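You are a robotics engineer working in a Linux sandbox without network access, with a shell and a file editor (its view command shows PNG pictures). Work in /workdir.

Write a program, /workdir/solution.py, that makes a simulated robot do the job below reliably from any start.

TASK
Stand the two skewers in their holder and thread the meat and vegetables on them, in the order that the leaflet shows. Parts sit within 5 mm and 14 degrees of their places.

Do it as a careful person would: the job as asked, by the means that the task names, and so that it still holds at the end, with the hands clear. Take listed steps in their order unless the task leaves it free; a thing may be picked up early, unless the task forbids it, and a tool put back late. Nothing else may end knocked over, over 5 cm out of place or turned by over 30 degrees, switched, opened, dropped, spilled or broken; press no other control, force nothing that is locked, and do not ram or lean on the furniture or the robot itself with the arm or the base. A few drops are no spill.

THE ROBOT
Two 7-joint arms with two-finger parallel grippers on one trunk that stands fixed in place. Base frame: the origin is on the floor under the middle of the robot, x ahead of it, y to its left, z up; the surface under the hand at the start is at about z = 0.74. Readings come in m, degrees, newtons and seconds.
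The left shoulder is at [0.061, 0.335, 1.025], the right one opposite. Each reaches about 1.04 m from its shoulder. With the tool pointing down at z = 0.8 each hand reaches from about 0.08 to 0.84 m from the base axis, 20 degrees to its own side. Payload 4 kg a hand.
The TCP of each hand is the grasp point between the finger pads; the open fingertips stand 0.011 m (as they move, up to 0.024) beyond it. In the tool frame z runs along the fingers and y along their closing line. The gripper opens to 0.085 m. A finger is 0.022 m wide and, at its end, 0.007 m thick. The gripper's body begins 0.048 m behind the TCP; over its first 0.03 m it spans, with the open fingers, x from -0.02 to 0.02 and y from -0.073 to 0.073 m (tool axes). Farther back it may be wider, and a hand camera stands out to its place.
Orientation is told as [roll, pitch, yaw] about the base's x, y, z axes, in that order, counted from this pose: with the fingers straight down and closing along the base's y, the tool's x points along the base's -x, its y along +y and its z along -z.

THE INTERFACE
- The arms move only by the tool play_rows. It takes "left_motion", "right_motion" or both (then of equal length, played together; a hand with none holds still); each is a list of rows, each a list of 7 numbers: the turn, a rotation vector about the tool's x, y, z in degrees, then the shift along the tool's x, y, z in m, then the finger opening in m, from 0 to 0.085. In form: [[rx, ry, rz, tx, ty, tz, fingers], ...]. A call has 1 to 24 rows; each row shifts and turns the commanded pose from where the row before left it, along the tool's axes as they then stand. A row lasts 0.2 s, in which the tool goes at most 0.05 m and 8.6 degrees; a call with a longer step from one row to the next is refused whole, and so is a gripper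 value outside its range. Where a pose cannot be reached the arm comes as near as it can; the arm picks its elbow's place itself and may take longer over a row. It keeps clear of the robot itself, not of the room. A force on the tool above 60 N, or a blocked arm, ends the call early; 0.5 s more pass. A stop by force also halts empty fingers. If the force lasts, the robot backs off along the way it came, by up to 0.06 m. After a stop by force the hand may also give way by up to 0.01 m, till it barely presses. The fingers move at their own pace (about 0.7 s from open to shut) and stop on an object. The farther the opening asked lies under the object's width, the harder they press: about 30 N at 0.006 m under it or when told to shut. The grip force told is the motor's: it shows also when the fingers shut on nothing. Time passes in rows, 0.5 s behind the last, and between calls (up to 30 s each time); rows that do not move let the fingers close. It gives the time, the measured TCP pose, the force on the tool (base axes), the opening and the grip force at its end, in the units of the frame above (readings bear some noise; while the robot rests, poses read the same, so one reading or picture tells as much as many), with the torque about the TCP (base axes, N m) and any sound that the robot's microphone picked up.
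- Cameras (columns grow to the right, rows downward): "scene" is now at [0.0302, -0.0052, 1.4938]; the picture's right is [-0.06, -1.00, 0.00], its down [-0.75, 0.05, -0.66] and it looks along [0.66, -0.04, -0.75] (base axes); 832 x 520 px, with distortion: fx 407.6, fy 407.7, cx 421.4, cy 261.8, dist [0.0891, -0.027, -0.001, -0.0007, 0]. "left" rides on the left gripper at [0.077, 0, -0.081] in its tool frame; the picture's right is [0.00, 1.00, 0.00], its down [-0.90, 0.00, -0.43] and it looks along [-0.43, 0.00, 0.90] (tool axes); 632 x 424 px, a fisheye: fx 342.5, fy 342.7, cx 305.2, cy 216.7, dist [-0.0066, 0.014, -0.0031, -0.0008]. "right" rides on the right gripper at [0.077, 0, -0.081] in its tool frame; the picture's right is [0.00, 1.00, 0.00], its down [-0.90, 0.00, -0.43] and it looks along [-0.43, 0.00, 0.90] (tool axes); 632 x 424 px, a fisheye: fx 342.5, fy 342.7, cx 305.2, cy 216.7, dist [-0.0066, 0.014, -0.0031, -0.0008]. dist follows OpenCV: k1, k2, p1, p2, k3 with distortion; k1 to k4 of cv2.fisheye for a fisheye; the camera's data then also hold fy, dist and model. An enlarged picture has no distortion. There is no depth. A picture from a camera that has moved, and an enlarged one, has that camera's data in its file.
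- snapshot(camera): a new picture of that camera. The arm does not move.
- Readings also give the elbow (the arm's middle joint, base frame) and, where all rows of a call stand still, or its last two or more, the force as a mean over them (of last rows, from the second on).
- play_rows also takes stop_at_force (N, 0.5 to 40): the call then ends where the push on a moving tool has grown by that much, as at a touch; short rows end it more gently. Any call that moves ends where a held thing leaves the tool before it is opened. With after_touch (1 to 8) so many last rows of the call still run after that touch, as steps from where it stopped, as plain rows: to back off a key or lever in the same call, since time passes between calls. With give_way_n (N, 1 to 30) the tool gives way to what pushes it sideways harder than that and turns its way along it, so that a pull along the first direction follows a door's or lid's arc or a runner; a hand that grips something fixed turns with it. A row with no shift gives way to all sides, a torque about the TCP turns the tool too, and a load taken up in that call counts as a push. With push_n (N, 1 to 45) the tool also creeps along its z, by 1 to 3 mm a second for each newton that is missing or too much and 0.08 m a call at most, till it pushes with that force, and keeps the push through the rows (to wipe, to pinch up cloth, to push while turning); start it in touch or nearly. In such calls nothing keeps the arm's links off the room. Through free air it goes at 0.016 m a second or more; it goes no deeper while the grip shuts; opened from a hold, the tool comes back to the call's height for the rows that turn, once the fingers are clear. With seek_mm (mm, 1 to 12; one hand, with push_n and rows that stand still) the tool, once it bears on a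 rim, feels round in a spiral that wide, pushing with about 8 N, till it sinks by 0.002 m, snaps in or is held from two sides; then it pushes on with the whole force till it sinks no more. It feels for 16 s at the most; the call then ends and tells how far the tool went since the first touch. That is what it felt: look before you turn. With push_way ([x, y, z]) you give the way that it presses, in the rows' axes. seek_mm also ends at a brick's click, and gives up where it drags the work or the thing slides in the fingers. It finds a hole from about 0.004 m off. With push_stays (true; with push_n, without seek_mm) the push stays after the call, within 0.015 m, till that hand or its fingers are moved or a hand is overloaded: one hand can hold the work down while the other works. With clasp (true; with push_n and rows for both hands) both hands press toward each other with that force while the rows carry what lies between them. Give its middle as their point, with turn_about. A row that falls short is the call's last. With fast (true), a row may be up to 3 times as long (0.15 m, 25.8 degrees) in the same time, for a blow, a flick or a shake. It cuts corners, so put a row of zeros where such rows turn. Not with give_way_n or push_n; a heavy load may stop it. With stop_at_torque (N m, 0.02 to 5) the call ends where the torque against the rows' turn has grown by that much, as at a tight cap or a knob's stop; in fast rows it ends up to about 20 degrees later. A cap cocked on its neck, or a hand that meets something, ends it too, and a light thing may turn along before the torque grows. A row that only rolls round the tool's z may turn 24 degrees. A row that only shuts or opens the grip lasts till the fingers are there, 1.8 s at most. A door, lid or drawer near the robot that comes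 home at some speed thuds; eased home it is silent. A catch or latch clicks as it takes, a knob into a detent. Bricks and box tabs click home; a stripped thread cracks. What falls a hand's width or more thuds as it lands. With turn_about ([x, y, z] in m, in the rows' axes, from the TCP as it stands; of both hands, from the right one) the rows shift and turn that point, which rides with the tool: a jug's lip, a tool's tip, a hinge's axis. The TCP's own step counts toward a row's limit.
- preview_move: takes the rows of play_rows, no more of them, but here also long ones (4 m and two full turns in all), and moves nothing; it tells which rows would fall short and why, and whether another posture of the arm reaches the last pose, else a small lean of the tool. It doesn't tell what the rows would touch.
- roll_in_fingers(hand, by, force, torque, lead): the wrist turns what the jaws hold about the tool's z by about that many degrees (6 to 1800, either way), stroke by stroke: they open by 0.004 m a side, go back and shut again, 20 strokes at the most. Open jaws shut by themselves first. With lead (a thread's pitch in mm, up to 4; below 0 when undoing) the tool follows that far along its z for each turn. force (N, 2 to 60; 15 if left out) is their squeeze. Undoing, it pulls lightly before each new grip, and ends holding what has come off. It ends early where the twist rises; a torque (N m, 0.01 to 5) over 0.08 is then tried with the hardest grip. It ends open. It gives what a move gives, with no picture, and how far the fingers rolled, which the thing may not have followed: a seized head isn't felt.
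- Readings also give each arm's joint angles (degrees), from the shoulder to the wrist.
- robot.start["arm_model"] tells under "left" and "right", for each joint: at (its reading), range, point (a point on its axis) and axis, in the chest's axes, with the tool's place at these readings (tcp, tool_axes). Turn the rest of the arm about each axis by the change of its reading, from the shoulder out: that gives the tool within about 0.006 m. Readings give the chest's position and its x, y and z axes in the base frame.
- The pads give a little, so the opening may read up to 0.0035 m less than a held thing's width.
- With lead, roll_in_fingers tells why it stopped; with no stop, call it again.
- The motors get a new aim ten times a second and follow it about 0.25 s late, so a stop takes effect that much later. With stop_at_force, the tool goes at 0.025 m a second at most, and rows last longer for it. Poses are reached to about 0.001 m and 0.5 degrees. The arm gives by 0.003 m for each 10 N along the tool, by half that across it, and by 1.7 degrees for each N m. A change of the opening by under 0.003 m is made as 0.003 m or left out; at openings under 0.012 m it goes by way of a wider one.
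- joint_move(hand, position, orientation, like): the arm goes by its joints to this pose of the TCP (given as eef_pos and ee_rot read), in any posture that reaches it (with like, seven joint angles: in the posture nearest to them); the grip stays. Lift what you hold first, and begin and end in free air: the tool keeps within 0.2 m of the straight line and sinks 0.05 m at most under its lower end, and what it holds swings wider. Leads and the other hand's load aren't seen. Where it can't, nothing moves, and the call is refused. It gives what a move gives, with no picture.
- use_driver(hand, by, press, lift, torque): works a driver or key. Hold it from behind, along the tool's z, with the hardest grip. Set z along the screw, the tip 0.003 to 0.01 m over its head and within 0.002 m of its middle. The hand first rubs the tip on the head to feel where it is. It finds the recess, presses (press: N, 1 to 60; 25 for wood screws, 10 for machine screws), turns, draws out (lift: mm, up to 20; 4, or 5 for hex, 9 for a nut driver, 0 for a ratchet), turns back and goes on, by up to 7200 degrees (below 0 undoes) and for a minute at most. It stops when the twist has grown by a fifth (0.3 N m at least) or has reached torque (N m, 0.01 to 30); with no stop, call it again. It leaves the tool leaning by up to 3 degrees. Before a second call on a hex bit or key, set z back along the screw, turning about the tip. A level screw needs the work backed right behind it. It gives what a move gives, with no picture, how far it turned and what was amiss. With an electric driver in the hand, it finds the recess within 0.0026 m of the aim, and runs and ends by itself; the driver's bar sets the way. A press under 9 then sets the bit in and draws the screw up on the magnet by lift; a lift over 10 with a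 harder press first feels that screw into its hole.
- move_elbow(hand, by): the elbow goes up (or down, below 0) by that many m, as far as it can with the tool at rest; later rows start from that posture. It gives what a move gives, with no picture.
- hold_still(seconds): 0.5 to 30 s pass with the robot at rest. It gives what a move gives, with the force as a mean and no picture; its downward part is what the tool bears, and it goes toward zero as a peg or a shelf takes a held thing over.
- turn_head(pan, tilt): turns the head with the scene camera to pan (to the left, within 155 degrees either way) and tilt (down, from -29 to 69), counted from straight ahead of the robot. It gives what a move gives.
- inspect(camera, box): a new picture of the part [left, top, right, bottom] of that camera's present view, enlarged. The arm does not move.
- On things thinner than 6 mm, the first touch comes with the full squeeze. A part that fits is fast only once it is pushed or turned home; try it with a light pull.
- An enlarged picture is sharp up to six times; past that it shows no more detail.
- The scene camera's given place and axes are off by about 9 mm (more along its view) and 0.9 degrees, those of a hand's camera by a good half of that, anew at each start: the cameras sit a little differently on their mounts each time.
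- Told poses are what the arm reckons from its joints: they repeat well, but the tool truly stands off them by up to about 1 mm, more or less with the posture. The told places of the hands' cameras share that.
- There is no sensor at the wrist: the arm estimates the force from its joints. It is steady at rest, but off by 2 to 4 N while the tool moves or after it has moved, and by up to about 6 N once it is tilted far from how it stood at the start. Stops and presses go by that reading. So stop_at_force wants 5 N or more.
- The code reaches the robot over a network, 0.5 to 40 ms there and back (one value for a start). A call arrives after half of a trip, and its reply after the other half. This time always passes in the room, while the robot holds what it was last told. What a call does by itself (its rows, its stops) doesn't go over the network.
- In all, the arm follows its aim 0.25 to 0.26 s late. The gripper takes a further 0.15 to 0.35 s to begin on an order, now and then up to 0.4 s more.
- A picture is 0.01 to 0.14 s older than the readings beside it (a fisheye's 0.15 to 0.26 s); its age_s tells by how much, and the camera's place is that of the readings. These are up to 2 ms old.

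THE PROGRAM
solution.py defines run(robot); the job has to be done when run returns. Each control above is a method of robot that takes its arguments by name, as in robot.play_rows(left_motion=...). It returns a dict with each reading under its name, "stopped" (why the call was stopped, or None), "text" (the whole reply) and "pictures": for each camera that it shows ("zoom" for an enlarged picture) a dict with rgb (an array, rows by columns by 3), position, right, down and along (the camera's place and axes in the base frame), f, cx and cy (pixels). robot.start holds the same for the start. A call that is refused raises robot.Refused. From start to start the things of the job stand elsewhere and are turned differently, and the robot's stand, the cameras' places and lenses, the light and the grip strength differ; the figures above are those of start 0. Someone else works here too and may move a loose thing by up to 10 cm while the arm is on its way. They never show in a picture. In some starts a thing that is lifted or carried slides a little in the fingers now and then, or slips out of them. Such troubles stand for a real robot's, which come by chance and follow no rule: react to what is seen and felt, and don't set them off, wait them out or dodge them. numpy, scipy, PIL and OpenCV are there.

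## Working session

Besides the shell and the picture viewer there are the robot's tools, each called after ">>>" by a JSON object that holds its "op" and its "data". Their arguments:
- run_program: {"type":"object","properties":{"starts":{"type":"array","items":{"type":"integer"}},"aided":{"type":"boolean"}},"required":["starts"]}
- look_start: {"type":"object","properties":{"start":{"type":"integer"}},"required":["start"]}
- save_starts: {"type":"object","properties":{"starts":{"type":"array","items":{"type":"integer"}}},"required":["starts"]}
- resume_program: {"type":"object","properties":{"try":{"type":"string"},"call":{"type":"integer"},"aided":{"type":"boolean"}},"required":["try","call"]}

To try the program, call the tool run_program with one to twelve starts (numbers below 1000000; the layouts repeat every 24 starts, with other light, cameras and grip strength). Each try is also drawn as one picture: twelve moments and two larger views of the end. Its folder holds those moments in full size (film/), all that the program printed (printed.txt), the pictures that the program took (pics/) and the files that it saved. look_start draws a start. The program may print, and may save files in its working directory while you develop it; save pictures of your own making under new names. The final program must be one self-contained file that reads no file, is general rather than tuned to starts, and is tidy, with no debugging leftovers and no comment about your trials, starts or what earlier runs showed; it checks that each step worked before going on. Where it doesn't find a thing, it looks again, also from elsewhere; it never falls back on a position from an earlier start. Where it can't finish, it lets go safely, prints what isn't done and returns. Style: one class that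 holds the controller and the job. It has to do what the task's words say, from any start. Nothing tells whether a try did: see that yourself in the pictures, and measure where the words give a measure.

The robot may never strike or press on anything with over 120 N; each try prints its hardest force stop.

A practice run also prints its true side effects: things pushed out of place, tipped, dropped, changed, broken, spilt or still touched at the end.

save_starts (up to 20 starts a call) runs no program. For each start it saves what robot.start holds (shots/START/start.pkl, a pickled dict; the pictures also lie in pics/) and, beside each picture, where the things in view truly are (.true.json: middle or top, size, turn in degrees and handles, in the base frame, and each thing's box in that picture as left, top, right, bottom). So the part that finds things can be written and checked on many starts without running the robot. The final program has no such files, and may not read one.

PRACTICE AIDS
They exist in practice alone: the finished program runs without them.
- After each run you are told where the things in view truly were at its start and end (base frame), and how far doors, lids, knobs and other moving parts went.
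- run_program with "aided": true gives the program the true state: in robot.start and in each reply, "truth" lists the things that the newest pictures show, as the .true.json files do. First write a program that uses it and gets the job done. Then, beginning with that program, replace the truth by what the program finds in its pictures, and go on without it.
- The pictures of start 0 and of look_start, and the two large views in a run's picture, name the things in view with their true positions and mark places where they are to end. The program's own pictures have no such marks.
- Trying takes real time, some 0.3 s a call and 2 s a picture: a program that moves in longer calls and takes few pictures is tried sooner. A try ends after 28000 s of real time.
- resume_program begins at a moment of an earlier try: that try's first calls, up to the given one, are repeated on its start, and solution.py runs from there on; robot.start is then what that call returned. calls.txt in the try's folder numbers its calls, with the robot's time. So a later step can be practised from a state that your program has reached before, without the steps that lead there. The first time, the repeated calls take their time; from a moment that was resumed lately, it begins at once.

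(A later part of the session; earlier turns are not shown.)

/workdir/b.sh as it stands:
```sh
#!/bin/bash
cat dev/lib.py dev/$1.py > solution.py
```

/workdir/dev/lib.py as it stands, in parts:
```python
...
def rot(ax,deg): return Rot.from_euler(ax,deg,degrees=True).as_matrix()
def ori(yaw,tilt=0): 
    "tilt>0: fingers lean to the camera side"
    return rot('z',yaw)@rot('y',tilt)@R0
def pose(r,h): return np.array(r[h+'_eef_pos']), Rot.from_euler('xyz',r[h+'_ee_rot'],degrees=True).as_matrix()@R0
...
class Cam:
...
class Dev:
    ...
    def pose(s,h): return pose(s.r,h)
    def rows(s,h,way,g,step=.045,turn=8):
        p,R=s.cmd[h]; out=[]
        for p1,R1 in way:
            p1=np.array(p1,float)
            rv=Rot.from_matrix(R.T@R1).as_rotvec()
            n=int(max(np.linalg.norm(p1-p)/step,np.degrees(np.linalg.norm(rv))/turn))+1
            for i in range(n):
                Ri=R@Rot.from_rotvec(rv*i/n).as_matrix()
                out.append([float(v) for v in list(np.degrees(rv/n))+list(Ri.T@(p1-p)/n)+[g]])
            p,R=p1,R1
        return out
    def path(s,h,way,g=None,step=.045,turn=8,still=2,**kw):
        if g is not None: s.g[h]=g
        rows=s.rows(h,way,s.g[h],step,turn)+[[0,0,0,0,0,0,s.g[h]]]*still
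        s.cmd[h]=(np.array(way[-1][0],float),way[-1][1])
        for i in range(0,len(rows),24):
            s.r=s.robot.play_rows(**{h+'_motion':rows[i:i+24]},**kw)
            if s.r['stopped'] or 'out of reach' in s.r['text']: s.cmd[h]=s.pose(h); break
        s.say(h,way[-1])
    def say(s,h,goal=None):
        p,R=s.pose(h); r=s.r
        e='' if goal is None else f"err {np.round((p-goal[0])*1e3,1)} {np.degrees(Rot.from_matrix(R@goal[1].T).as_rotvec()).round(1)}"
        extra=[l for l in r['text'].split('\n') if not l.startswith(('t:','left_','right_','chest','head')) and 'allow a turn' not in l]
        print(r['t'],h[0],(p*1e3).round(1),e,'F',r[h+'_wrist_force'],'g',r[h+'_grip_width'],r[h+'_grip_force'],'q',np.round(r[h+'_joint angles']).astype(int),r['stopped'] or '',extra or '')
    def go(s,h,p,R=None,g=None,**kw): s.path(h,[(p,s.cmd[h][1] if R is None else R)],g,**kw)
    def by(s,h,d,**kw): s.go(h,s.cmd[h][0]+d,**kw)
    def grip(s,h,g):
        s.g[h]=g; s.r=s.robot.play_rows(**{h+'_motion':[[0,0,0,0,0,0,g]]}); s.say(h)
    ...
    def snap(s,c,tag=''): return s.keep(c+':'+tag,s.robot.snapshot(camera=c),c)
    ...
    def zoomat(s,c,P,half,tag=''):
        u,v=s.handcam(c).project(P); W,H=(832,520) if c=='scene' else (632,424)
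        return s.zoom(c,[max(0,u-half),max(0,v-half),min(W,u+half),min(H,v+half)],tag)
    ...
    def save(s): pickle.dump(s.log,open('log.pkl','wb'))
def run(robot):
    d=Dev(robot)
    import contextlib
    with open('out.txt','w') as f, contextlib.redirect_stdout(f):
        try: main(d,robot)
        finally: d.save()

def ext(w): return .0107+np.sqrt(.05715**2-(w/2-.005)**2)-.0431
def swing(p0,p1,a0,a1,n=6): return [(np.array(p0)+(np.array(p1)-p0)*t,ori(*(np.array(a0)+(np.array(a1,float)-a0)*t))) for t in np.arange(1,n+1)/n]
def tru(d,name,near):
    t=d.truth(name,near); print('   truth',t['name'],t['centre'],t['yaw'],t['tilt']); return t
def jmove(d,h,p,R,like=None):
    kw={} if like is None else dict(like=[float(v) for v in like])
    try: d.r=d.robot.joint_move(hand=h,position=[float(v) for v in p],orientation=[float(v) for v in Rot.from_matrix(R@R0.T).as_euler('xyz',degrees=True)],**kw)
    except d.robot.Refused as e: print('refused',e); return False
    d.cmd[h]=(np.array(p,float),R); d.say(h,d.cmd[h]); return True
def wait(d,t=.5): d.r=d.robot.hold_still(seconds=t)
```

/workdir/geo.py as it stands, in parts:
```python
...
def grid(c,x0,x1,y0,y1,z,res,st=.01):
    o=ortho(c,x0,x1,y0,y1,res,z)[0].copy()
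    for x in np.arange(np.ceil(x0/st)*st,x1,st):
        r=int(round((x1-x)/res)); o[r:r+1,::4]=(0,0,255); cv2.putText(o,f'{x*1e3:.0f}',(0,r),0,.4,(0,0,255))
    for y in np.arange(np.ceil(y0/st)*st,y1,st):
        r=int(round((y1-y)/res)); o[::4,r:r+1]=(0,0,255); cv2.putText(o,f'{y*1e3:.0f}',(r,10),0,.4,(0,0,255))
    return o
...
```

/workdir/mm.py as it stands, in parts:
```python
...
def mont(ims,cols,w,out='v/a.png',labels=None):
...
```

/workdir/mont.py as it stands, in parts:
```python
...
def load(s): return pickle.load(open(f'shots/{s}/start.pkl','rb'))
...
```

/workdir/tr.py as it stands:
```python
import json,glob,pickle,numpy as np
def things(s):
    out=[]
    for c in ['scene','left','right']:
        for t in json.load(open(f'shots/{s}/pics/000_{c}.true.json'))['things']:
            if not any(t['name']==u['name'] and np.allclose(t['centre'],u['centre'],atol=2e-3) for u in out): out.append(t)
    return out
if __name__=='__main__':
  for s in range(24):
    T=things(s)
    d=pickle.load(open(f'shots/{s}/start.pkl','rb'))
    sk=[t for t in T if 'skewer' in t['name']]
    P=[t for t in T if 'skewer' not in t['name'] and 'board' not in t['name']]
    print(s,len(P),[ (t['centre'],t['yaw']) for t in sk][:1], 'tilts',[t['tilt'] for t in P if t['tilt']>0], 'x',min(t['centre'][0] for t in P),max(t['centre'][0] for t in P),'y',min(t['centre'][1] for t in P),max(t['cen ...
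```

View /workdir/v/a.png

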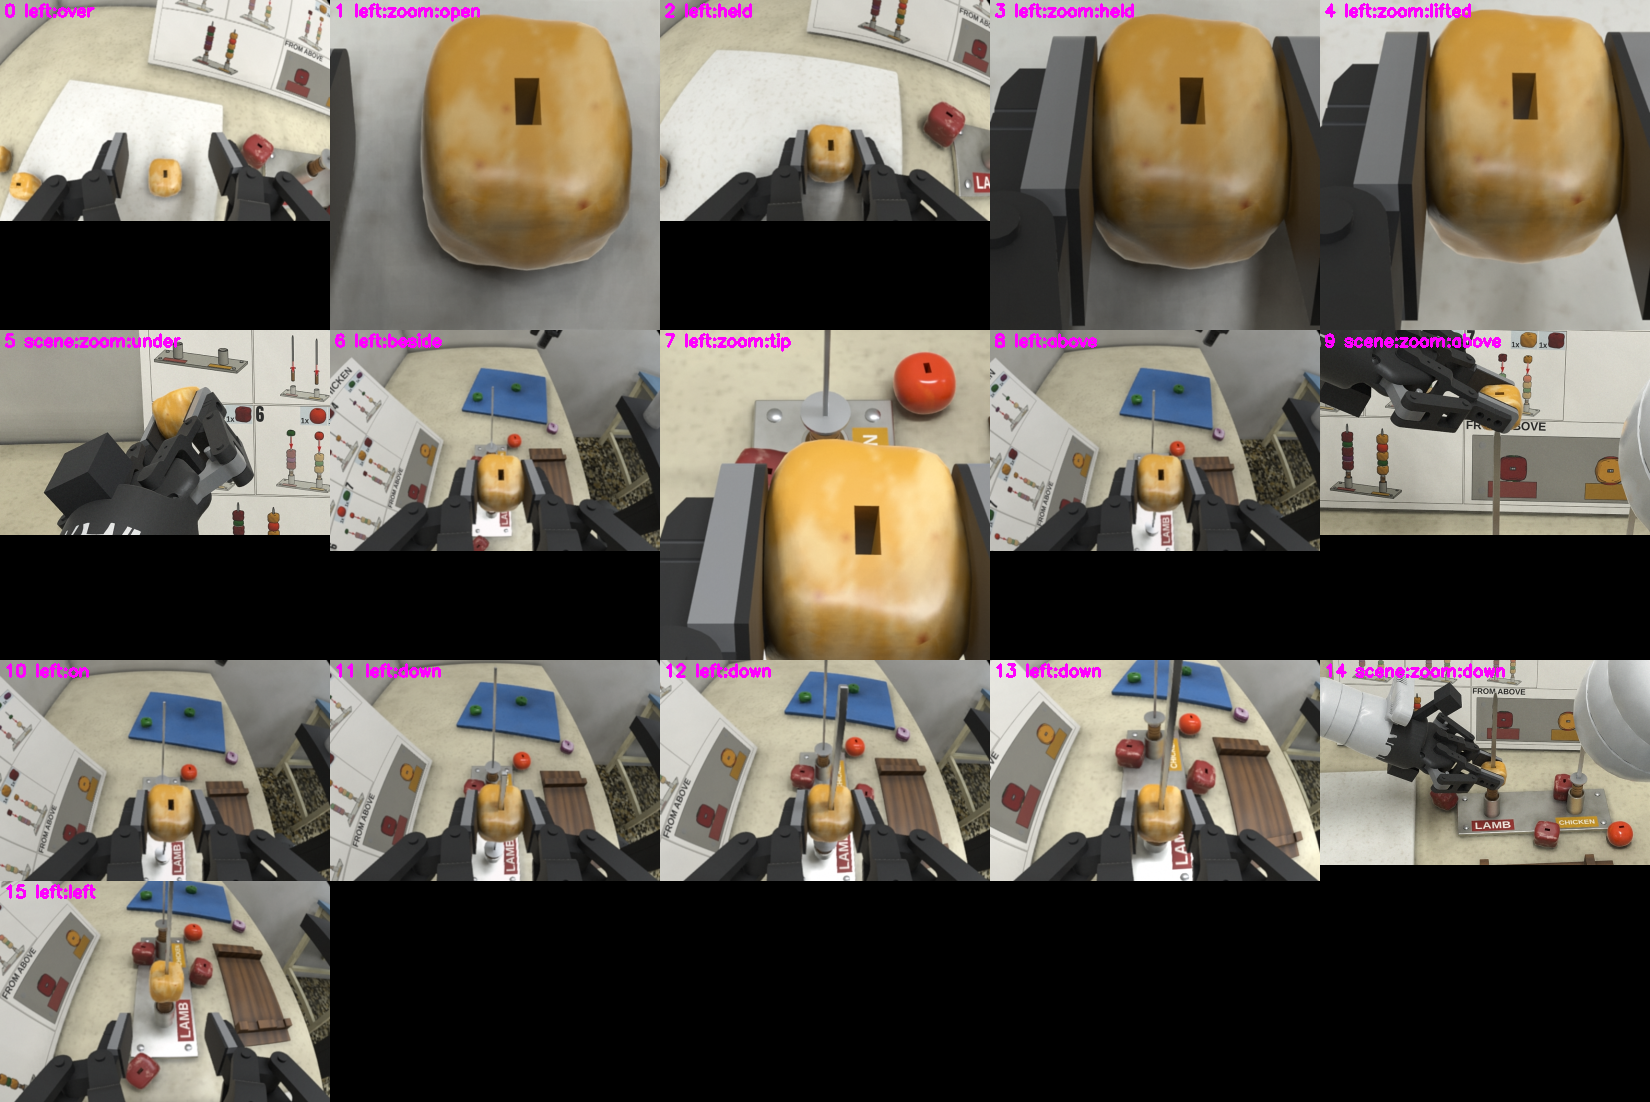

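```bash
cd /workdir; python3 - <<'E'
s=open('dev/lib.py').read()
s=s.replace("p,R=s.cmd[h]; out=[]","p,R=s.pose(h); out=[]")
s=s.replace("'q',np.round(r[h+'_joint angles']).astype(int),","")
s=s.replace("""f"err {np.round((p-goal[0])*1e3,1)} {np.degrees(Rot.from_matrix(R@goal[1].T).as_rotvec()).round(1)}\"""","""f"err {np.round((p-goal[0])*1e3,1)}\"""")
s=s.replace("d.say(h,d.cmd[h]); return True","d.say(h,d.cmd[h]); print('  q',d.r[h+'_joint angles']); return True")
open('dev/lib.py','w').write(s)
E
cat > dev/e5.py <<'E'
def main(d,robot):
    jmove(d,'left',[.6,.2,.92],ori(193,60),[60,55,45,105,-50,-20,-10])
    h='right'
    jmove(d,h,[.604,-.087,.9],ori(90,-20),[14,47,-1,79,-24,51,-89])
    R=ori(90,-20); G=np.array([.604,.004-.085,.759]); off=.0235-.007; p=G-R[:,2]*off
    d.go(h,p+[0,0,.02],R,g=.03); d.go(h,p,step=.01); d.grip(h,0); d.by(h,[0,0,.13])
    R=ori(180,70); q=np.array([.72,-.04,.746+.085])-R[:,2]*off
    jmove(d,h,q+[-.05,0,.09],R,[30,45,0,110,-60,-50,-30])
    d.go(h,q+[0,0,.045]);d.go(h,q+[0,0,.04]); d.go(h,q+[0,0,-.002],step=.005,stop_at_force=8)
    d.grip(h,.03); d.by(h,[-.06,0,.05]); jmove(d,h,[.5,-.4,1.],ori(180,20),[-20,25,-20,115,10,30,0])
    h='left'
    c=np.array([.694,.128,.7655]); R=ori(193,60); w=.031
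    off=ext(w)-.012
    p=c-R[:,2]*off; low=p[2]+R[2,2]*ext(w)-.011*abs(R[2,0]); p[2]+=.7545-low
    d.go(h,p+[0,0,.03],R,g=.045); d.go(h,p,step=.015)
    for g in (.034,.031,.028): d.grip(h,g)
    d.by(h,[0,0,.1]); rel=R.T@(c-p)
    R=ori(90,60); p0=np.array([.72,-.04,.96+.0135+.005])-R@rel
    jmove(d,h,p0+[0,.04,.03],R,[15,60,31,47,94,-91,-76]); d.go(h,p0+[0,0,.005]); d.snap(h,'above'); tru(d,'chick',[.72,-.04])
    for dx,dy in [(1,0),(2,0),(3,0),(4,0),(-1,0),(-2,0),(-3,0),(0,3),(0,5),(0,-3),(0,-5)]:
        print('offset',dx,dy)
        q=p0+np.array([dx,dy,0])*1e-3
        d.go(h,q,R,still=1); d.go(h,q+[0,0,-.015],R,step=.003,stop_at_force=5,still=0)
        if d.r['stopped']: d.snap(h,f'{dx},{dy}'); tru(d,'chick',[.72,-.04]); tru(d,'beech',[.72,-.04])
        d.go(h,q,R,still=1)
    d.by(h,[0,0,.05]); d.go(h,[.55,.0,1.2])
    if jmove(d,'right',[.55,-.14,1.1],ori(90,-105)) or jmove(d,'right',[.55,-.14,1.1],ori(90,-105)@rot('z',90)):
        wait(d); d.snap('right','under'); d.zoomat('right',[.55,-.01,1.18],40,'under')
E
./b.sh e5
```

```text
(no output)
```

>>> {"op": "run_program", "data": {"starts": [0,24], "aided": true}}

```text
start 0: the program ran to its end; ended at 96 s after 59 calls; force stops 0; side effects: sk chicken1 is still touched; picture: runs/008_start0/film.png
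truly, at the start (base frame, m): beech-handled skewer middle [0.556, -0.103, 0.759], turned 180.0 degrees; beech-handled skewer middle [0.604, -0.103, 0.759], turned -180.0 degrees; lamb cube middle [0.664, -0.113, 0.757], turned 77.0 degrees; onion chunk middle [0.549, -0.261, 0.749], turned -118.0 degrees; lamb cube middle [0.745, 0.027, 0.756], turned -131.0 degrees; pepper chunk middle [0.637, -0.422, 0.762], turned 78.0 degrees; lamb cube middle [0.75, -0.147, 0.76], turned -10.0 degrees; chicken cube middle [0.648, 0.351, 0.754], turned -158.0 degrees; pepper chunk middle [0.759, -0.373, 0.762], turned 10.0 degrees; chicken cube middle [0.694, 0.128, 0.765], turned -167.0 degrees; small tomato middle [0.662, -0.215, 0.755], turned -83.0 degrees; chicken cube middle [0.635, 0.271, 0.765], turned 111.0 degrees; blue prep board middle [0.658, -0.422, 0.746], turned -102.0 degrees; white prep board middle [0.685, 0.19, 0.746], turned -90.0 degrees
truly, at the end (base frame, m): beech-handled skewer middle [0.556, -0.103, 0.759], turned 180.0 degrees; beech-handled skewer middle [0.657, -0.059, 0.751], turned 26.0 degrees; lamb cube middle [0.66, -0.113, 0.754], turned 87.0 degrees; onion chunk middle [0.549, -0.261, 0.749], turned -118.0 degrees; lamb cube middle [0.745, 0.027, 0.756], turned -131.0 degrees; pepper chunk middle [0.637, -0.422, 0.762], turned 78.0 degrees; lamb cube middle [0.75, -0.147, 0.76], turned -10.0 degrees; chicken cube middle [0.648, 0.351, 0.754], turned -158.0 degrees; pepper chunk middle [0.759, -0.373, 0.762], turned 10.0 degrees; chicken cube middle [0.549, -0.011, 1.19], turned 89.0 degrees; small tomato middle [0.662, -0.215, 0.755], turned -83.0 degrees; chicken cube middle [0.635, 0.271, 0.765], turned 111.0 degrees; blue prep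 board middle [0.658, -0.422, 0.746], turned -102.0 degrees

start 24: the program ran to its end; ended at 95 s after 59 calls; force stops 0; side effects: sk chicken1 is still touched; picture: runs/008_start24/film.png
truly, at the start (base frame, m): beech-handled skewer middle [0.556, -0.103, 0.759], turned 180.0 degrees; beech-handled skewer middle [0.604, -0.103, 0.759], turned -180.0 degrees; lamb cube middle [0.664, -0.113, 0.757], turned 77.0 degrees; onion chunk middle [0.549, -0.261, 0.749], turned -118.0 degrees; lamb cube middle [0.745, 0.027, 0.756], turned -131.0 degrees; pepper chunk middle [0.637, -0.422, 0.762], turned 78.0 degrees; lamb cube middle [0.75, -0.147, 0.76], turned -10.0 degrees; chicken cube middle [0.648, 0.351, 0.754], turned -158.0 degrees; pepper chunk middle [0.759, -0.373, 0.762], turned 10.0 degrees; chicken cube middle [0.694, 0.128, 0.765], turned -167.0 degrees; small tomato middle [0.662, -0.215, 0.755], turned -83.0 degrees; chicken cube middle [0.635, 0.271, 0.765], turned 111.0 degrees; blue prep board middle [0.658, -0.422, 0.746], turned -102.0 degrees; white prep board middle [0.685, 0.19, 0.746], turned -90.0 degrees
truly, at the end (base frame, m): beech-handled skewer middle [0.556, -0.103, 0.759], turned 180.0 degrees; beech-handled skewer middle [0.704, -0.054, 0.755], turned 180.0 degrees; lamb cube middle [0.664, -0.113, 0.757], turned 77.0 degrees; onion chunk middle [0.549, -0.261, 0.749], turned -118.0 degrees; lamb cube middle [0.745, 0.027, 0.756], turned -131.0 degrees; pepper chunk middle [0.637, -0.422, 0.762], turned 78.0 degrees; lamb cube middle [0.75, -0.147, 0.76], turned -10.0 degrees; chicken cube middle [0.648, 0.351, 0.754], turned -158.0 degrees; pepper chunk middle [0.759, -0.373, 0.762],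 turned 10.0 degrees; chicken cube middle [0.549, -0.01, 1.19], turned 90.0 degrees; small tomato middle [0.662, -0.215, 0.755], turned -83.0 degrees; chicken cube middle [0.635, 0.271, 0.765], turned 111.0 degrees; blue prep board middle [0.658, -0.422, 0.746], turned -102.0 degrees
```

```bash
cd /workdir; cut -c1-200 runs/008*/out.txt | head -34; for r in 008 009; do echo $r; grep -A5 offset runs/$r*/out.txt | awk '/offset/{print;n=0;next} {n++; if(n==2||/truth/)print}' | cut -c1-150; tail -n 4 runs/$r*/out.txt; done
```

```text
7.8 l [599.8 200.2 920.5] err [-0.2  0.2  0.5] F [0.4, -1.6, 3.6] g 0.0853 0.1  
  q [55.3, 36.4, 29.1, 127.7, -49.9, -34.5, 3.9]
20.7 r [604.2 -86.8 899.9] err [ 0.2  0.2 -0.1] F [-1.5, 0.1, -0.9] g 0.0853 0.2  
  q [13.2, 42.2, -1.6, 75.5, -21.3, 58.9, -93.5]
22.2 r [603.1 -86.3 794.2] err [-0.9  0.3 -0.3] F [-0.6, -0.2, 1.5] g 0.03 0.1  
23.5 r [604.1 -87.1 775. ] err [ 0.1 -0.5  0.5] F [0.0, 0.7, 3.0] g 0.03 0.0  
24.8 r [604.2 -87.1 775.1]  F [0.0, 0.5, 3.4] g 0.0059 28.6  
26.3 r [603.7 -86.4 904.7] err [-0.3  0.2  0.2] F [-1.3, -0.7, 0.9] g 0.0059 28.6  
refused it found no way there; nothing moved
27.9 r [704.6 -39.9 881.2] err [ 0.1  0.1 -0.4] F [-1.4, -1.0, 0.7] g 0.0059 28.5  
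29.0 r [704.6 -39.9 876.7] err [0.1 0.1 0.1] F [-1.3, -1.0, 0.8] g 0.0059 28.3  
31.7 r [705.1 -40.8 834.8] err [ 0.6 -0.8  0.2] F [-0.6, -1.4, 1.1] g 0.0059 28.9  
32.8 r [705.2 -40.8 834.9]  F [-0.6, -1.3, 1.1] g 0.03 0.2  
34.1 r [643.6 -39.3 883.8] err [-0.9  0.7 -0.8] F [-1.7, -0.6, 1.8] g 0.03 0.1  
40.2 r [ 499.9 -399.8  999.7] err [-0.1  0.2 -0.3] F [0.9, 1.0, 1.1] g 0.03 0.1  
  q [-30.8, 10.2, -22.1, 108.9, 1.2, 42.1, 8.7]
41.9 l [684.5 125.  805.4] err [ 0.4 -0.7 -0.5] F [-0.6, -0.4, 3.3] g 0.0451 0.1  
43.2 l [684.5 126.6 775.5] err [ 0.4  0.9 -0.4] F [-0.6, -2.1, 5.1] g 0.0451 0.1  
44.3 l [684.4 126.7 776.5]  F [0.4, -2.0, 4.2] g 0.0343 0.1  
45.5 l [684.4 126.6 776.5]  F [0.4, -2.0, 4.2] g 0.0313 0.2  
46.7 l [684.3 126.5 775.7]  F [0.7, -1.7, 4.8] g 0.0297 5.7  
48.2 l [684.  125.9 876.7] err [-0.1  0.2  0.8] F [-1.4, -1.2, 3.4] g 0.0297 4.9  
refused it found no way there; nothing moved
50.7 l [719.8 -30.7 993. ] err [-0.2 -0.9 -0.9] F [-0.2, -0.9, 2.7] g 0.0297 5.2  
   truth chicken cube [0.729, -0.029, 0.983] -167.0 0
offset 1 0
55.1 l [721.  -29.1 989.5] err [0.  0.7 0.6] F [0.4, -0.5, -0.6] g 0.0297 5.2  
56.8 l [721.1 -30.3 973.1] err [ 0.1 -0.5 -0.8] F [-0.5, -1.1, 0.5] g 0.0297 4.8  
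57.7 l [720.7 -30.3 989.3] err [-0.3 -0.5  0.4] F [-1.0, -0.4, -0.2] g 0.0297 5.0  
offset 2 0
58.6 l [721.8 -29.5 989. ] err [-0.2  0.3  0.1] F [-1.5, -1.3, -0.1] g 0.0297 4.7  
60.3 l [722.4 -29.3 973.6] err [ 0.4  0.5 -0.3] F [-1.2, -0.4, 0.5] g 0.0297 5.0  
61.2 l [721.5 -30.  988.7] err [-0.5 -0.2 -0.2] F [-2.0, -1.4, -1.5] g 0.0297 4.8  
offset 3 0
008
runs/008_start0/out.txt:offset 1 0
runs/008_start0/out.txt-56.8 l [721.1 -30.3 973.1] err [ 0.1 -0.5 -0.8] F [-0.5, -1.1, 0.5] g 0.0297 4.8  
runs/008_start0/out.txt:offset 2 0
runs/008_start0/out.txt-60.3 l [722.4 -29.3 973.6] err [ 0.4  0.5 -0.3] F [-1.2, -0.4, 0.5] g 0.0297 5.0  
runs/008_start0/out.txt:offset 3 0
runs/008_start0/out.txt-63.8 l [723.  -29.7 973.8] err [ 0.   0.1 -0.1] F [-2.7, -1.1, -0.2] g 0.0297 5.3  
runs/008_start0/out.txt:offset 4 0
runs/008_start0/out.txt-67.3 l [723.5 -30.2 973.4] err [-0.5 -0.4 -0.5] F [-2.7, -0.4, -0.1] g 0.0297 4.7  
runs/008_start0/out.txt:offset -1 0
runs/008_start0/out.txt-70.9 l [719.1 -30.6 974. ] err [ 0.1 -0.8  0.1] F [-1.1, -0.5, -0.6] g 0.0297 5.3  
runs/008_start0/out.txt:offset -2 0
runs/008_start0/out.txt-74.4 l [718.3 -30.3 972.9] err [ 0.3 -0.5 -1. ] F [-2.0, -2.2, -0.7] g 0.0297 5.3  
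runs/008_start0/out.txt:offset -3 0
runs/008_start0/out.txt-77.9 l [716.8 -30.7 974. ] err [-0.2 -0.9  0.1] F [-1.3, -1.1, 0.1] g 0.0297 5.0  
runs/008_start0/out.txt:offset 0 3
runs/008_start0/out.txt-81.2 l [719.9 -26.7 973.4] err [-0.1  0.1 -0.5] F [-2.4, 0.1, 0.8] g 0.0297 4.8  
runs/008_start0/out.txt:offset 0 5
runs/008_start0/out.txt-84.7 l [719.8 -25.5 973.8] err [-0.2 -0.7 -0.1] F [-1.4, -1.5, -0.8] g 0.0297 4.6  
runs/008_start0/out.txt:offset 0 -3
runs/008_start0/out.txt-88.0 l [719.6 -32.9 973.3] err [-0.4 -0.1 -0.6] F [-2.0, -1.5, -1.8] g 0.0297 5.1  
runs/008_start0/out.txt:offset 0 -5
runs/008_start0/out.txt-91.5 l [719.9 -35.1 974. ] err [-0.1 -0.3  0.1] F [-0.8, -0.6, -1.5] g 0.0297 5.0  
runs/008_start24/out.txt:offset 1 0
runs/008_start24/out.txt-55.9 l [721.4 -30.2 974.2] err [ 0.4 -0.4  0.3] F [1.0, -3.9, 1.5] g 0.03 2.9  
runs/008_start24/out.txt:offset 2 0
runs/008_start24/out.txt-59.2 l [722.  -30.  973.4] err [ 0.  -0.2 -0.5] F [0.6, -2.3, -0.1] g 0.03 3.2  
runs/008_start24/out.txt:offset 3 0
runs/008_start24/out.txt-62.6 l [722.4 -29.7 974.2] err [-0.6  0.1  0.3] F [0.9, -3.2, 0.7] g 0.03 3.2  
runs/008_start24/out.txt:offset 4 0
runs/008_start24/out.txt-65.9 l [724.2 -29.8 974.3] err [0.2 0.  0.4] F [-0.7, -2.7, 2.2] g 0.03 3.0  
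runs/008_start24/out.txt:offset -1 0
runs/008_start24/out.txt-69.5 l [718.4 -30.2 974.5] err [-0.6 -0.4  0.6] F [-0.9, -1.5, 0.5] g 0.03 3.5  
runs/008_start24/out.txt:offset -2 0
runs/008_start24/out.txt-73.0 l [717.8 -29.6 973.9] err [-0.2  0.2 -0. ] F [-0.3, -1.4, 1.1] g 0.03 3.4  
runs/008_start24/out.txt:offset -3 0
runs/008_start24/out.txt-76.5 l [716.7 -30.1 973.6] err [-0.3 -0.3 -0.3] F [0.6, -3.1, 1.1] g 0.03 3.3  
runs/008_start24/out.txt:offset 0 3
runs/008_start24/out.txt-80.1 l [720.1 -26.3 973.7] err [ 0.1  0.5 -0.2] F [1.1, -1.8, 1.8] g 0.03 3.3  
runs/008_start24/out.txt:offset 0 5
runs/008_start24/out.txt-83.6 l [720.1 -24.5 973.1] err [ 0.1  0.3 -0.8] F [1.1, -2.9, 1.8] g 0.03 3.6  
runs/008_start24/out.txt:offset 0 -3
runs/008_start24/out.txt-87.0 l [719.1 -32.9 973.6] err [-0.9 -0.1 -0.3] F [1.5, -2.6, 1.3] g 0.03 3.7  
runs/008_start24/out.txt:offset 0 -5
runs/008_start24/out.txt-90.3 l [720.3 -35.4 974. ] err [ 0.3 -0.6  0.1] F [1.3, -3.1, 2.4] g 0.03 3.6  
==> runs/008_start0/out.txt <==
93.7 l [ 719.9  -35.  1039.1] err [-0.1 -0.2  0.2] F [0.0, -0.7, -2.6] g 0.0297 4.9  
95.8 l [ 549.2   -0.2 1199.5] err [-0.8 -0.2 -0.5] F [-2.0, -2.6, -2.1] g 0.0297 5.2  
refused it found no way there; nothing moved
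refused it found no way there; nothing moved

==> runs/008_start24/out.txt <==
92.5 l [ 720.3  -34.8 1038.6] err [ 0.3  0.  -0.3] F [1.1, -2.3, 0.8] g 0.03 3.2  
94.7 l [ 549.8    0.7 1200.3] err [-0.2  0.7  0.3] F [0.7, -2.4, 0.2] g 0.03 4.2  
refused it found no way there; nothing moved
refused it found no way there; nothing moved
009grep: runs/009*/out.txt: No such file or directory
tail: cannot open 'runs/009*/out.txt' for reading: No such file or directory
```

```bash
cd /workdir; python3 - <<'E'
s=open('dev/lib.py').read()
s=s.replace("            if s.r['stopped'] or 'out of reach' in s.r['text']: s.cmd[h]=s.pose(h); break","            if 'out of reach' in s.r['text'] or (s.r['stopped'] and 'stop_at_force' not in kw): s.say(h,way[-1]); raise SystemExit('move failed')\n            if s.r['stopped']: s.cmd[h]=s.pose(h); break")
s=s.replace("        finally: d.save()","        except SystemExit as e: print(e)\n        finally: d.save()")
open('dev/lib.py','w').write(s)
E
cat > dev/e5.py <<'E'
def main(d,robot):
    d.path('left',swing(d.cmd['left'][0],[.6,.2,.92],(0,0),(193,40)))
    h='right'
    d.path(h,swing(d.cmd[h][0],[.58,-.15,.9],(0,0),(-270,-20),9),g=.03)
    R=ori(90,-20); G=np.array([.604,.004-.085,.759]); off=.0235-.007; p=G-R[:,2]*off
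    d.go(h,p+[0,0,.02],R,g=.03); d.go(h,p,step=.01); d.grip(h,0); d.by(h,[0,0,.13])
    R=ori(180,70); q=np.array([.72,-.04,.746+.085])-R[:,2]*off
    d.path(h,swing(d.cmd[h][0],q+[-.05,0,.09],(-270,-20),(-180,70)))
    d.go(h,q+[0,0,.045]);d.go(h,q+[0,0,.04]); d.go(h,q+[0,0,-.002],step=.005,stop_at_force=8)
    d.grip(h,.03); d.by(h,[-.06,0,.05]); d.path(h,swing(d.cmd[h][0],[.6,-.4,.95],(-180,70),(-180,20)))
    h='left'
    c=np.array([.694,.128,.7655]); R=ori(193,60); w=.031
    off=ext(w)-.012
    p=c-R[:,2]*off; low=p[2]+R[2,2]*ext(w)-.011*abs(R[2,0]); p[2]+=.7545-low
    d.go(h,p+[0,0,.03],R,g=.045); d.go(h,p,step=.015)
    for g in (.028,): d.grip(h,g)
    d.by(h,[0,0,.1]); rel=R.T@(c-p); d.zoomat(h,c+[0,0,.1],60,'lifted')
    R=ori(90,60); p0=np.array([.72,-.04,.96+.0135+.005])-R@rel
    d.go(h,p0+[0,.06,.03],R); d.go(h,p0+[0,0,.005]); d.zoomat(h,[.72,-.04,.985],60,'above'); tru(d,'chick',[.72,-.04])
    for dx,dy in [(1,0),(2,0),(3,0),(4,0),(-1,0),(-2,0),(-3,0),(0,3),(0,5),(0,-3),(0,-5)]:
        print('offset',dx,dy)
        q=p0+np.array([dx,dy,0])*1e-3
        d.go(h,q,R,still=1); d.go(h,q+[0,0,-.015],R,step=.003,stop_at_force=5,still=0)
        d.zoomat(h,[.72,-.04,.97],60,f'{dx},{dy}'); tru(d,'chick',[.72,-.04]); tru(d,'beech',[.72,-.04])
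        d.go(h,q,R,still=1)
E
./b.sh e5
```

```text
(no output)
```

>>> {"op": "run_program", "data": {"starts": [0,24,48], "aided": true}}

```text
start 0: the program ran to its end; ended at 77 s after 56 calls; force stops 0; side effects: none; picture: runs/009_start0/film.png
truly, at the start (base frame, m): beech-handled skewer middle [0.556, -0.103, 0.759], turned 180.0 degrees; beech-handled skewer middle [0.604, -0.103, 0.759], turned -180.0 degrees; lamb cube middle [0.664, -0.113, 0.757], turned 77.0 degrees; onion chunk middle [0.549, -0.261, 0.749], turned -118.0 degrees; lamb cube middle [0.745, 0.027, 0.756], turned -131.0 degrees; pepper chunk middle [0.637, -0.422, 0.762], turned 78.0 degrees; lamb cube middle [0.75, -0.147, 0.76], turned -10.0 degrees; chicken cube middle [0.648, 0.351, 0.754], turned -158.0 degrees; pepper chunk middle [0.759, -0.373, 0.762], turned 10.0 degrees; chicken cube middle [0.694, 0.128, 0.765], turned -167.0 degrees; small tomato middle [0.662, -0.215, 0.755], turned -83.0 degrees; chicken cube middle [0.635, 0.271, 0.765], turned 111.0 degrees; blue prep board middle [0.658, -0.422, 0.746], turned -102.0 degrees; white prep board middle [0.685, 0.19, 0.746], turned -90.0 degrees
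truly, at the end (base frame, m): beech-handled skewer middle [0.556, -0.103, 0.759], turned 180.0 degrees; beech-handled skewer middle [0.72, -0.039, 0.853], turned -91.0 degrees; lamb cube middle [0.664, -0.113, 0.757], turned 77.0 degrees; onion chunk middle [0.549, -0.261, 0.749], turned -118.0 degrees; lamb cube middle [0.745, 0.028, 0.756], turned -131.0 degrees; pepper chunk middle [0.637, -0.422, 0.762], turned 78.0 degrees; lamb cube middle [0.75, -0.147, 0.76], turned -10.0 degrees; chicken cube middle [0.648, 0.351, 0.754], turned -158.0 degrees; pepper chunk middle [0.759, -0.373, 0.762], turned 10.0 degrees; chicken cube middle [0.72, -0.002, 0.764], turned 160.0 degrees; small tomato middle [0.662, -0.215, 0.755], turned -83.0 degrees; chicken cube middle [0.635, 0.271, 0.765], turned 111.0 degrees; blue prep board middle [0.658, -0.422, 0.746], turned -102.0 degrees; skewer leaflet middle [0.956, -0.023, 0.873], turned -95.0 degrees; white prep board middle [0.685, 0.19, 0.746], turned -90.0 degrees

start 24: the program ran to its end; ended at 88 s after 67 calls; force stops 0; side effects: sk chicken1 is still touched; picture: runs/009_start24/film.png
truly, at the start (base frame, m): beech-handled skewer middle [0.556, -0.103, 0.759], turned 180.0 degrees; beech-handled skewer middle [0.604, -0.103, 0.759], turned -180.0 degrees; lamb cube middle [0.664, -0.113, 0.757], turned 77.0 degrees; onion chunk middle [0.549, -0.261, 0.749], turned -118.0 degrees; lamb cube middle [0.745, 0.027, 0.756], turned -131.0 degrees; pepper chunk middle [0.637, -0.422, 0.762], turned 78.0 degrees; lamb cube middle [0.75, -0.147, 0.76], turned -10.0 degrees; chicken cube middle [0.648, 0.351, 0.754], turned -158.0 degrees; pepper chunk middle [0.759, -0.373, 0.762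], turned 10.0 degrees; chicken cube middle [0.694, 0.128, 0.765], turned -167.0 degrees; small tomato middle [0.662, -0.215, 0.755], turned -83.0 degrees; chicken cube middle [0.635, 0.271, 0.765], turned 111.0 degrees; blue prep board middle [0.658, -0.422, 0.746], turned -102.0 degrees; white prep board middle [0.685, 0.19, 0.746], turned -90.0 degrees
truly, at the end (base frame, m): beech-handled skewer middle [0.556, -0.103, 0.759], turned 180.0 degrees; beech-handled skewer middle [0.72, -0.04, 0.853], turned -91.0 degrees; lamb cube middle [0.664, -0.113, 0.757], turned 77.0 degrees; onion chunk middle [0.549, -0.261, 0.749], turned -118.0 degrees; lamb cube middle [0.745, 0.027, 0.756], turned -131.0 degrees; pepper chunk middle [0.637, -0.422, 0.762], turned 78.0 degrees; lamb cube middle [0.75, -0.147, 0.76], turned -10.0 degrees; chicken cube middle [0.648, 0.351, 0.754], turned -158.0 degrees; pepper chunk middle [0.759, -0.373, 0.762], turned 10.0 degrees; chicken cube middle [0.719, -0.046, 0.988], turned 85.0 degrees; small tomato middle [0.662, -0.215, 0.755], turned -83.0 degrees; chicken cube middle [0.635, 0.271, 0.765], turned 111.0 degrees; blue prep board middle [0.658, -0.422, 0.746], turned -102.0 degrees; skewer leaflet middle [0.956, -0.023, 0.873], turned -95.0 degrees; white prep board middle [0.685, 0.19, 0.746], turned -90.0 degrees

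start 48: the program ran to its end; ended at 89 s after 67 calls; force stops 0; side effects: sk chicken1 is still touched; picture: runs/009_start48/film.png
truly, at the start (base frame, m): beech-handled skewer middle [0.556, -0.103, 0.759], turned 180.0 degrees; beech-handled skewer middle [0.604, -0.103, 0.759], turned -180.0 degrees; lamb cube middle [0.664, -0.113, 0.757], turned 77.0 degrees; onion chunk middle [0.549, -0.261, 0.749], turned -118.0 degrees; lamb cube middle [0.745, 0.027, 0.756], turned -131.0 degrees; pepper chunk middle [0.637, -0.422, 0.762], turned 78.0 degrees; lamb cube middle [0.75, -0.147, 0.76], turned -10.0 degrees; chicken cube middle [0.648, 0.351, 0.754], turned -158.0 degrees; pepper chunk middle [0.759, -0.373, 0.762], turned 10.0 degrees; chicken cube middle [0.694, 0.128, 0.765], turned -167.0 degrees; small tomato middle [0.662, -0.215, 0.755], turned -83.0 degrees; chicken cube middle [0.635, 0.271, 0.765], turned 111.0 degrees; blue prep board middle [0.658, -0.422, 0.746], turned -102.0 degrees; white prep board middle [0.685, 0.19, 0.746], turned -90.0 degrees
truly, at the end (base frame, m): beech-handled skewer middle [0.556, -0.103, 0.759], turned 180.0 degrees; beech-handled skewer middle [0.72, -0.04, 0.853], turned -90.0 degrees; lamb cube middle [0.664, -0.113, 0.757], turned 77.0 degrees; onion chunk middle [0.549, -0.261, 0.749], turned -118.0 degrees; lamb cube middle [0.745, 0.027, 0.756], turned -131.0 degrees; pepper chunk middle [0.637, -0.422, 0.762], turned 78.0 degrees; lamb cube middle [0.75, -0.147, 0.76], turned -10.0 degrees; chicken cube middle [0.648, 0.351, 0.754], turned -158.0 degrees; pepper chunk middle [0.759, -0.373, 0.762], turned 10.0 degrees; chicken cube middle [0.719, -0.045, 0.988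], turned 85.0 degrees; small tomato middle [0.662, -0.215, 0.755], turned -83.0 degrees; chicken cube middle [0.635, 0.271, 0.765], turned 111.0 degrees; blue prep board middle [0.658, -0.422, 0.746], turned -102.0 degrees; skewer leaflet middle [0.956, -0.023, 0.873], turned -95.0 degrees; white prep board middle [0.685, 0.19, 0.746], turned -90.0 degrees
```

```bash
cd /workdir; for r in runs/009*; do echo $r; grep -m1 truth $r/out.txt; grep -A5 offset $r/out.txt | awk '/offset/{printf "\n%s",$0;n=0;next} {n++; if(n==2||/truth/)printf " %s",$0}' | sed 's/truth [a-z -]*//g; s/ l \[[^]]*\]//; s/  */ /g'| cut -c1-260; echo; done
```

```text
runs/009_start0
   truth chicken cube [0.72, -0.041, 0.984] 89.0 0

offset 1 0 50.4 err [0.6 0. 0.3] F [-1.5, -1.6, -0.6] g 0.0297 5.4 [0.721, -0.041, 0.964] 89.0 0 [0.72, -0.04, 0.853] -90.0 0
offset 2 0 53.7 err [ 0.4 -0.6 0.3] F [-1.0, -1.5, 0.0] g 0.0297 5.0 [0.722, -0.041, 0.964] 89.0 0 [0.721, -0.04, 0.853] -90.0 0
offset 3 0 57.3 err [ 0.3 -0.2 0.5] F [-2.7, -1.5, -0.8] g 0.0297 5.5 [0.723, -0.041, 0.964] 89.0 0 [0.721, -0.04, 0.853] -90.0 0
offset 4 0 60.7 err [0.5 0.1 8.7] F [-1.2, -0.4, -1.3] g 0.0297 4.9 stopped in row 5 (left hand): the force on the tool changed by as much as was asked; the commanded pose now lies on the row's line, as far along as the tool got ["stopped in row 5 (left hand):
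offset -1 0 64.0 err [-0.3 -0.8 -0.1] F [-2.0, -0.5, 0.0] g 0.0297 5.4 [0.719, -0.042, 0.965] 88.0 3 [0.719, -0.04, 0.853] -90.0 0
offset -2 0 67.7 err [1.3 0.1 8.5] F [-1.8, -1.9, -1.6] g 0.0292 5.5 stopped in row 6 (left hand): the force on the tool changed by as much as was asked; the commanded pose now lies on the row's line, as far along as the tool got ["stopped in row 6 (left hand)
offset -3 0 71.2 err [ 0. -1. 7.7] F [-0.6, -0.6, -0.6] g 0.0292 5.3 stopped in row 6 (left hand): the force on the tool changed by as much as was asked; the commanded pose now lies on the row's line, as far along as the tool got ["stopped in row 6 (left hand)
offset 0 3 74.6 err [-0.2 -0.3 8.3] F [-2.0, -1.4, -0.1] g 0.0292 5.1 stopped in row 5 (left hand): the force on the tool changed by as much as was asked; the commanded pose now lies on the row's line, as far along as the tool got ["stopped in row 5 (left hand
offset 0 5 move failed

runs/009_start24
   truth chicken cube [0.72, -0.041, 0.983] 90.0 1

offset 1 0 51.8 err [-0.2 -0.8 0.4] F [1.2, -1.0, 2.3] g 0.03 3.0 [0.72, -0.042, 0.964] 90.0 0 [0.72, -0.04, 0.853] -90.0 0
offset 2 0 55.3 err [-0.8 -0.4 -0.7] F [1.5, -2.8, 0.4] g 0.03 3.7 [0.721, -0.041, 0.963] 90.0 0 [0.72, -0.04, 0.853] -90.0 0
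offset 3 0 58.8 err [-0.3 -0.2 7.3] F [-0.1, -3.2, 1.1] g 0.0296 2.7 stopped in row 5 (left hand): the force on the tool changed by as much as was asked; the commanded pose now lies on the row's line, as far along as the tool got ["stopped in row 5 (left hand)
offset 4 0 62.2 err [ 0.4 -0.6 2.7] F [0.5, -1.4, 4.0] g 0.0293 3.4 [0.724, -0.04, 0.973] 87.0 8 [0.72, -0.04, 0.853] -90.0 0
offset -1 0 65.7 err [-0.1 0.3 -0.6] F [0.6, -1.4, 0.7] g 0.0296 2.6 [0.719, -0.039, 0.971] 87.0 9 [0.72, -0.04, 0.853] -90.0 0
offset -2 0 69.5 err [-0.4 -0.2 -0.4] F [-0.7, -2.6, 2.9] g 0.0293 3.3 [0.717, -0.04, 0.973] 85.0 3 [0.721, -0.039, 0.853] -91.0 0
offset -3 0 72.9 err [-0.4 0.6 0.4] F [-0.2, -1.1, 1.1] g 0.0293 3.0 [0.716, -0.04, 0.974] 85.0 3 [0.72, -0.04, 0.853] -91.0 0
offset 0 3 76.6 err [-0.4 -0.8 -0.7] F [0.5, -2.5, 0.5] g 0.0293 1.9 [0.719, -0.038, 0.973] 85.0 3 [0.72, -0.04, 0.853] -91.0 0
offset 0 5 80.2 err [-0.4 -0.1 -0.4] F [1.3, -1.9, 2.4] g 0.0293 2.6 [0.719, -0.035, 0.973] 85.0 3 [0.72, -0.04, 0.853] -91.0 0
offset 0 -3 83.6 err [ 0.6 -0.1 -0.5] F [0.8, -3.0, 1.5] g 0.0293 2.6 [0.72, -0.043, 0.973] 85.0 3 [0.72, -0.04, 0.853] -91.0 0
offset 0 -5 87.3 err [ 0.1 0.4 -0.1] F [1.0, -2.7, 1.2] g 0.0293 2.8 [0.72, -0.045, 0.974] 85.0 3 [0.72, -0.04, 0.853] -91.0 0

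runs/009_start48
   truth chicken cube [0.719, -0.04, 0.984] 90.0 0

offset 1 0 52.5 err [-0.7 0.6 -0.4] F [-1.7, -2.2, 1.9] g 0.0299 3.5 [0.72, -0.039, 0.963] 90.0 0 [0.72, -0.04, 0.853] -90.0 0
offset 2 0 56.0 err [ 0.3 -0.2 -0.2] F [-0.5, -2.6, 0.8] g 0.0299 3.7 [0.722, -0.04, 0.963] 90.0 0 [0.721, -0.04, 0.853] -90.0 0
offset 3 0 59.5 err [ 0.3 -0.8 9.3] F [-0.7, -0.8, 0.7] g 0.0296 2.7 stopped in row 5 (left hand): the force on the tool changed by as much as was asked; the commanded pose now lies on the row's line, as far along as the tool got ["stopped in row 5 (left hand)
offset 4 0 62.9 err [-0.1 -0.8 7.4] F [-1.2, -0.5, 1.5] g 0.0296 2.9 stopped in row 5 (left hand): the force on the tool changed by as much as was asked; the commanded pose now lies on the row's line, as far along as the tool got ["stopped in row 5 (left hand)
offset -1 0 66.5 err [ 0.2 -0.7 -0.2] F [-0.5, -2.1, 0.9] g 0.0296 2.8 [0.72, -0.04, 0.965] 88.0 7 [0.72, -0.04, 0.853] -90.0 0
offset -2 0 70.0 err [-0.2 -0.5 6. ] F [-0.8, -2.8, -0.1] g 0.0296 2.9 stopped in row 5 (left hand): the force on the tool changed by as much as was asked; the commanded pose now lies on the row's line, as far along as the tool got ["stopped in row 5 (left han
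offset -3 0 73.6 err [-0.3 0. 3.1] F [-0.1, -2.3, 4.3] g 0.0292 3.1 [0.716, -0.041, 0.973] 86.0 6 [0.72, -0.04, 0.853] -90.0 0
offset 0 3 77.3 err [-0.2 -0.2 -0.5] F [-0.2, -1.6, 1.3] g 0.0296 2.5 [0.719, -0.038, 0.97] 86.0 7 [0.72, -0.039, 0.853] -90.0 0
offset 0 5 80.9 err [0.6 0.3 1.1] F [-0.1, -1.1, 2.4] g 0.0292 2.8 [0.72, -0.034, 0.972] 85.0 10 [0.72, -0.041, 0.853] -90.0 1
offset 0 -3 84.5 err [0.9 0.3 0.1] F [-0.7, -1.9, 1.0] g 0.0292 2.7 [0.721, -0.042, 0.972] 85.0 10 [0.72, -0.04, 0.853] -90.0 0
offset 0 -5 88.3 err [ 0. -0.2 2.5] F [-0.8, -1.6, 1.3] g 0.0292 3.3 stopped in row 6 (left hand): the force on the tool changed by as much as was asked; the commanded pose now lies on the row's line, as far along as the tool got ["stopped in row 6 (left hand)
```

```bash
cd /workdir; cat > room.py <<'E'
from cal2 import *
from tr import things
ims=[]
for s,z in ((7,.74),(7,0.),(1,.74),(1,0.)):
    c=Cam(pickle.load(open(f'shots/{s}/start.pkl','rb'))['pictures']['scene'])
    from geo import grid
    o=grid(c,0.1,1.4,-1.15,.95,z,.0025,st=.1); ims.append(o)
mont(ims,2,840)
E
python3 room.py; python3 - <<'E'
import sys; sys.path.insert(0,'/workdir')
from cal2 import *
ims=[]
for s in range(24):
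    im=pickle.load(open(f'shots/{s}/start.pkl','rb'))['pictures']['scene']['rgb']
    ref=cv2.imread('runs/003_start0/pics/003_scene.png')[80:215,312:500,::-1]
    f=lambda a:cv2.cvtColor(cv2.resize(np.ascontiguousarray(a),None,fx=3,fy=3,interpolation=cv2.INTER_CUBIC),cv2.COLOR_RGB2GRAY)
    S=cv2.SIFT_create(); k1,d1=S.detectAndCompute(f(ref),None); k2,d2=S.detectAndCompute(f(im[:260]),None)
    m=[a for a,b in cv2.BFMatcher().knnMatch(d1,d2,k=2) if a.distance<.75*b.distance]
    H,_=cv2.findHomography(np.float32([k2[a.trainIdx].pt for a in m])/3,np.float32([k1[a.queryIdx].pt for a in m])/3*2,cv2.RANSAC,3)
    ims.append(cv2.warpPerspective(im,H,(376,270),flags=cv2.INTER_CUBIC)[30:,20:])
mont(ims,6,310,out='v/b.png')
E
```

```text
(no output)
```

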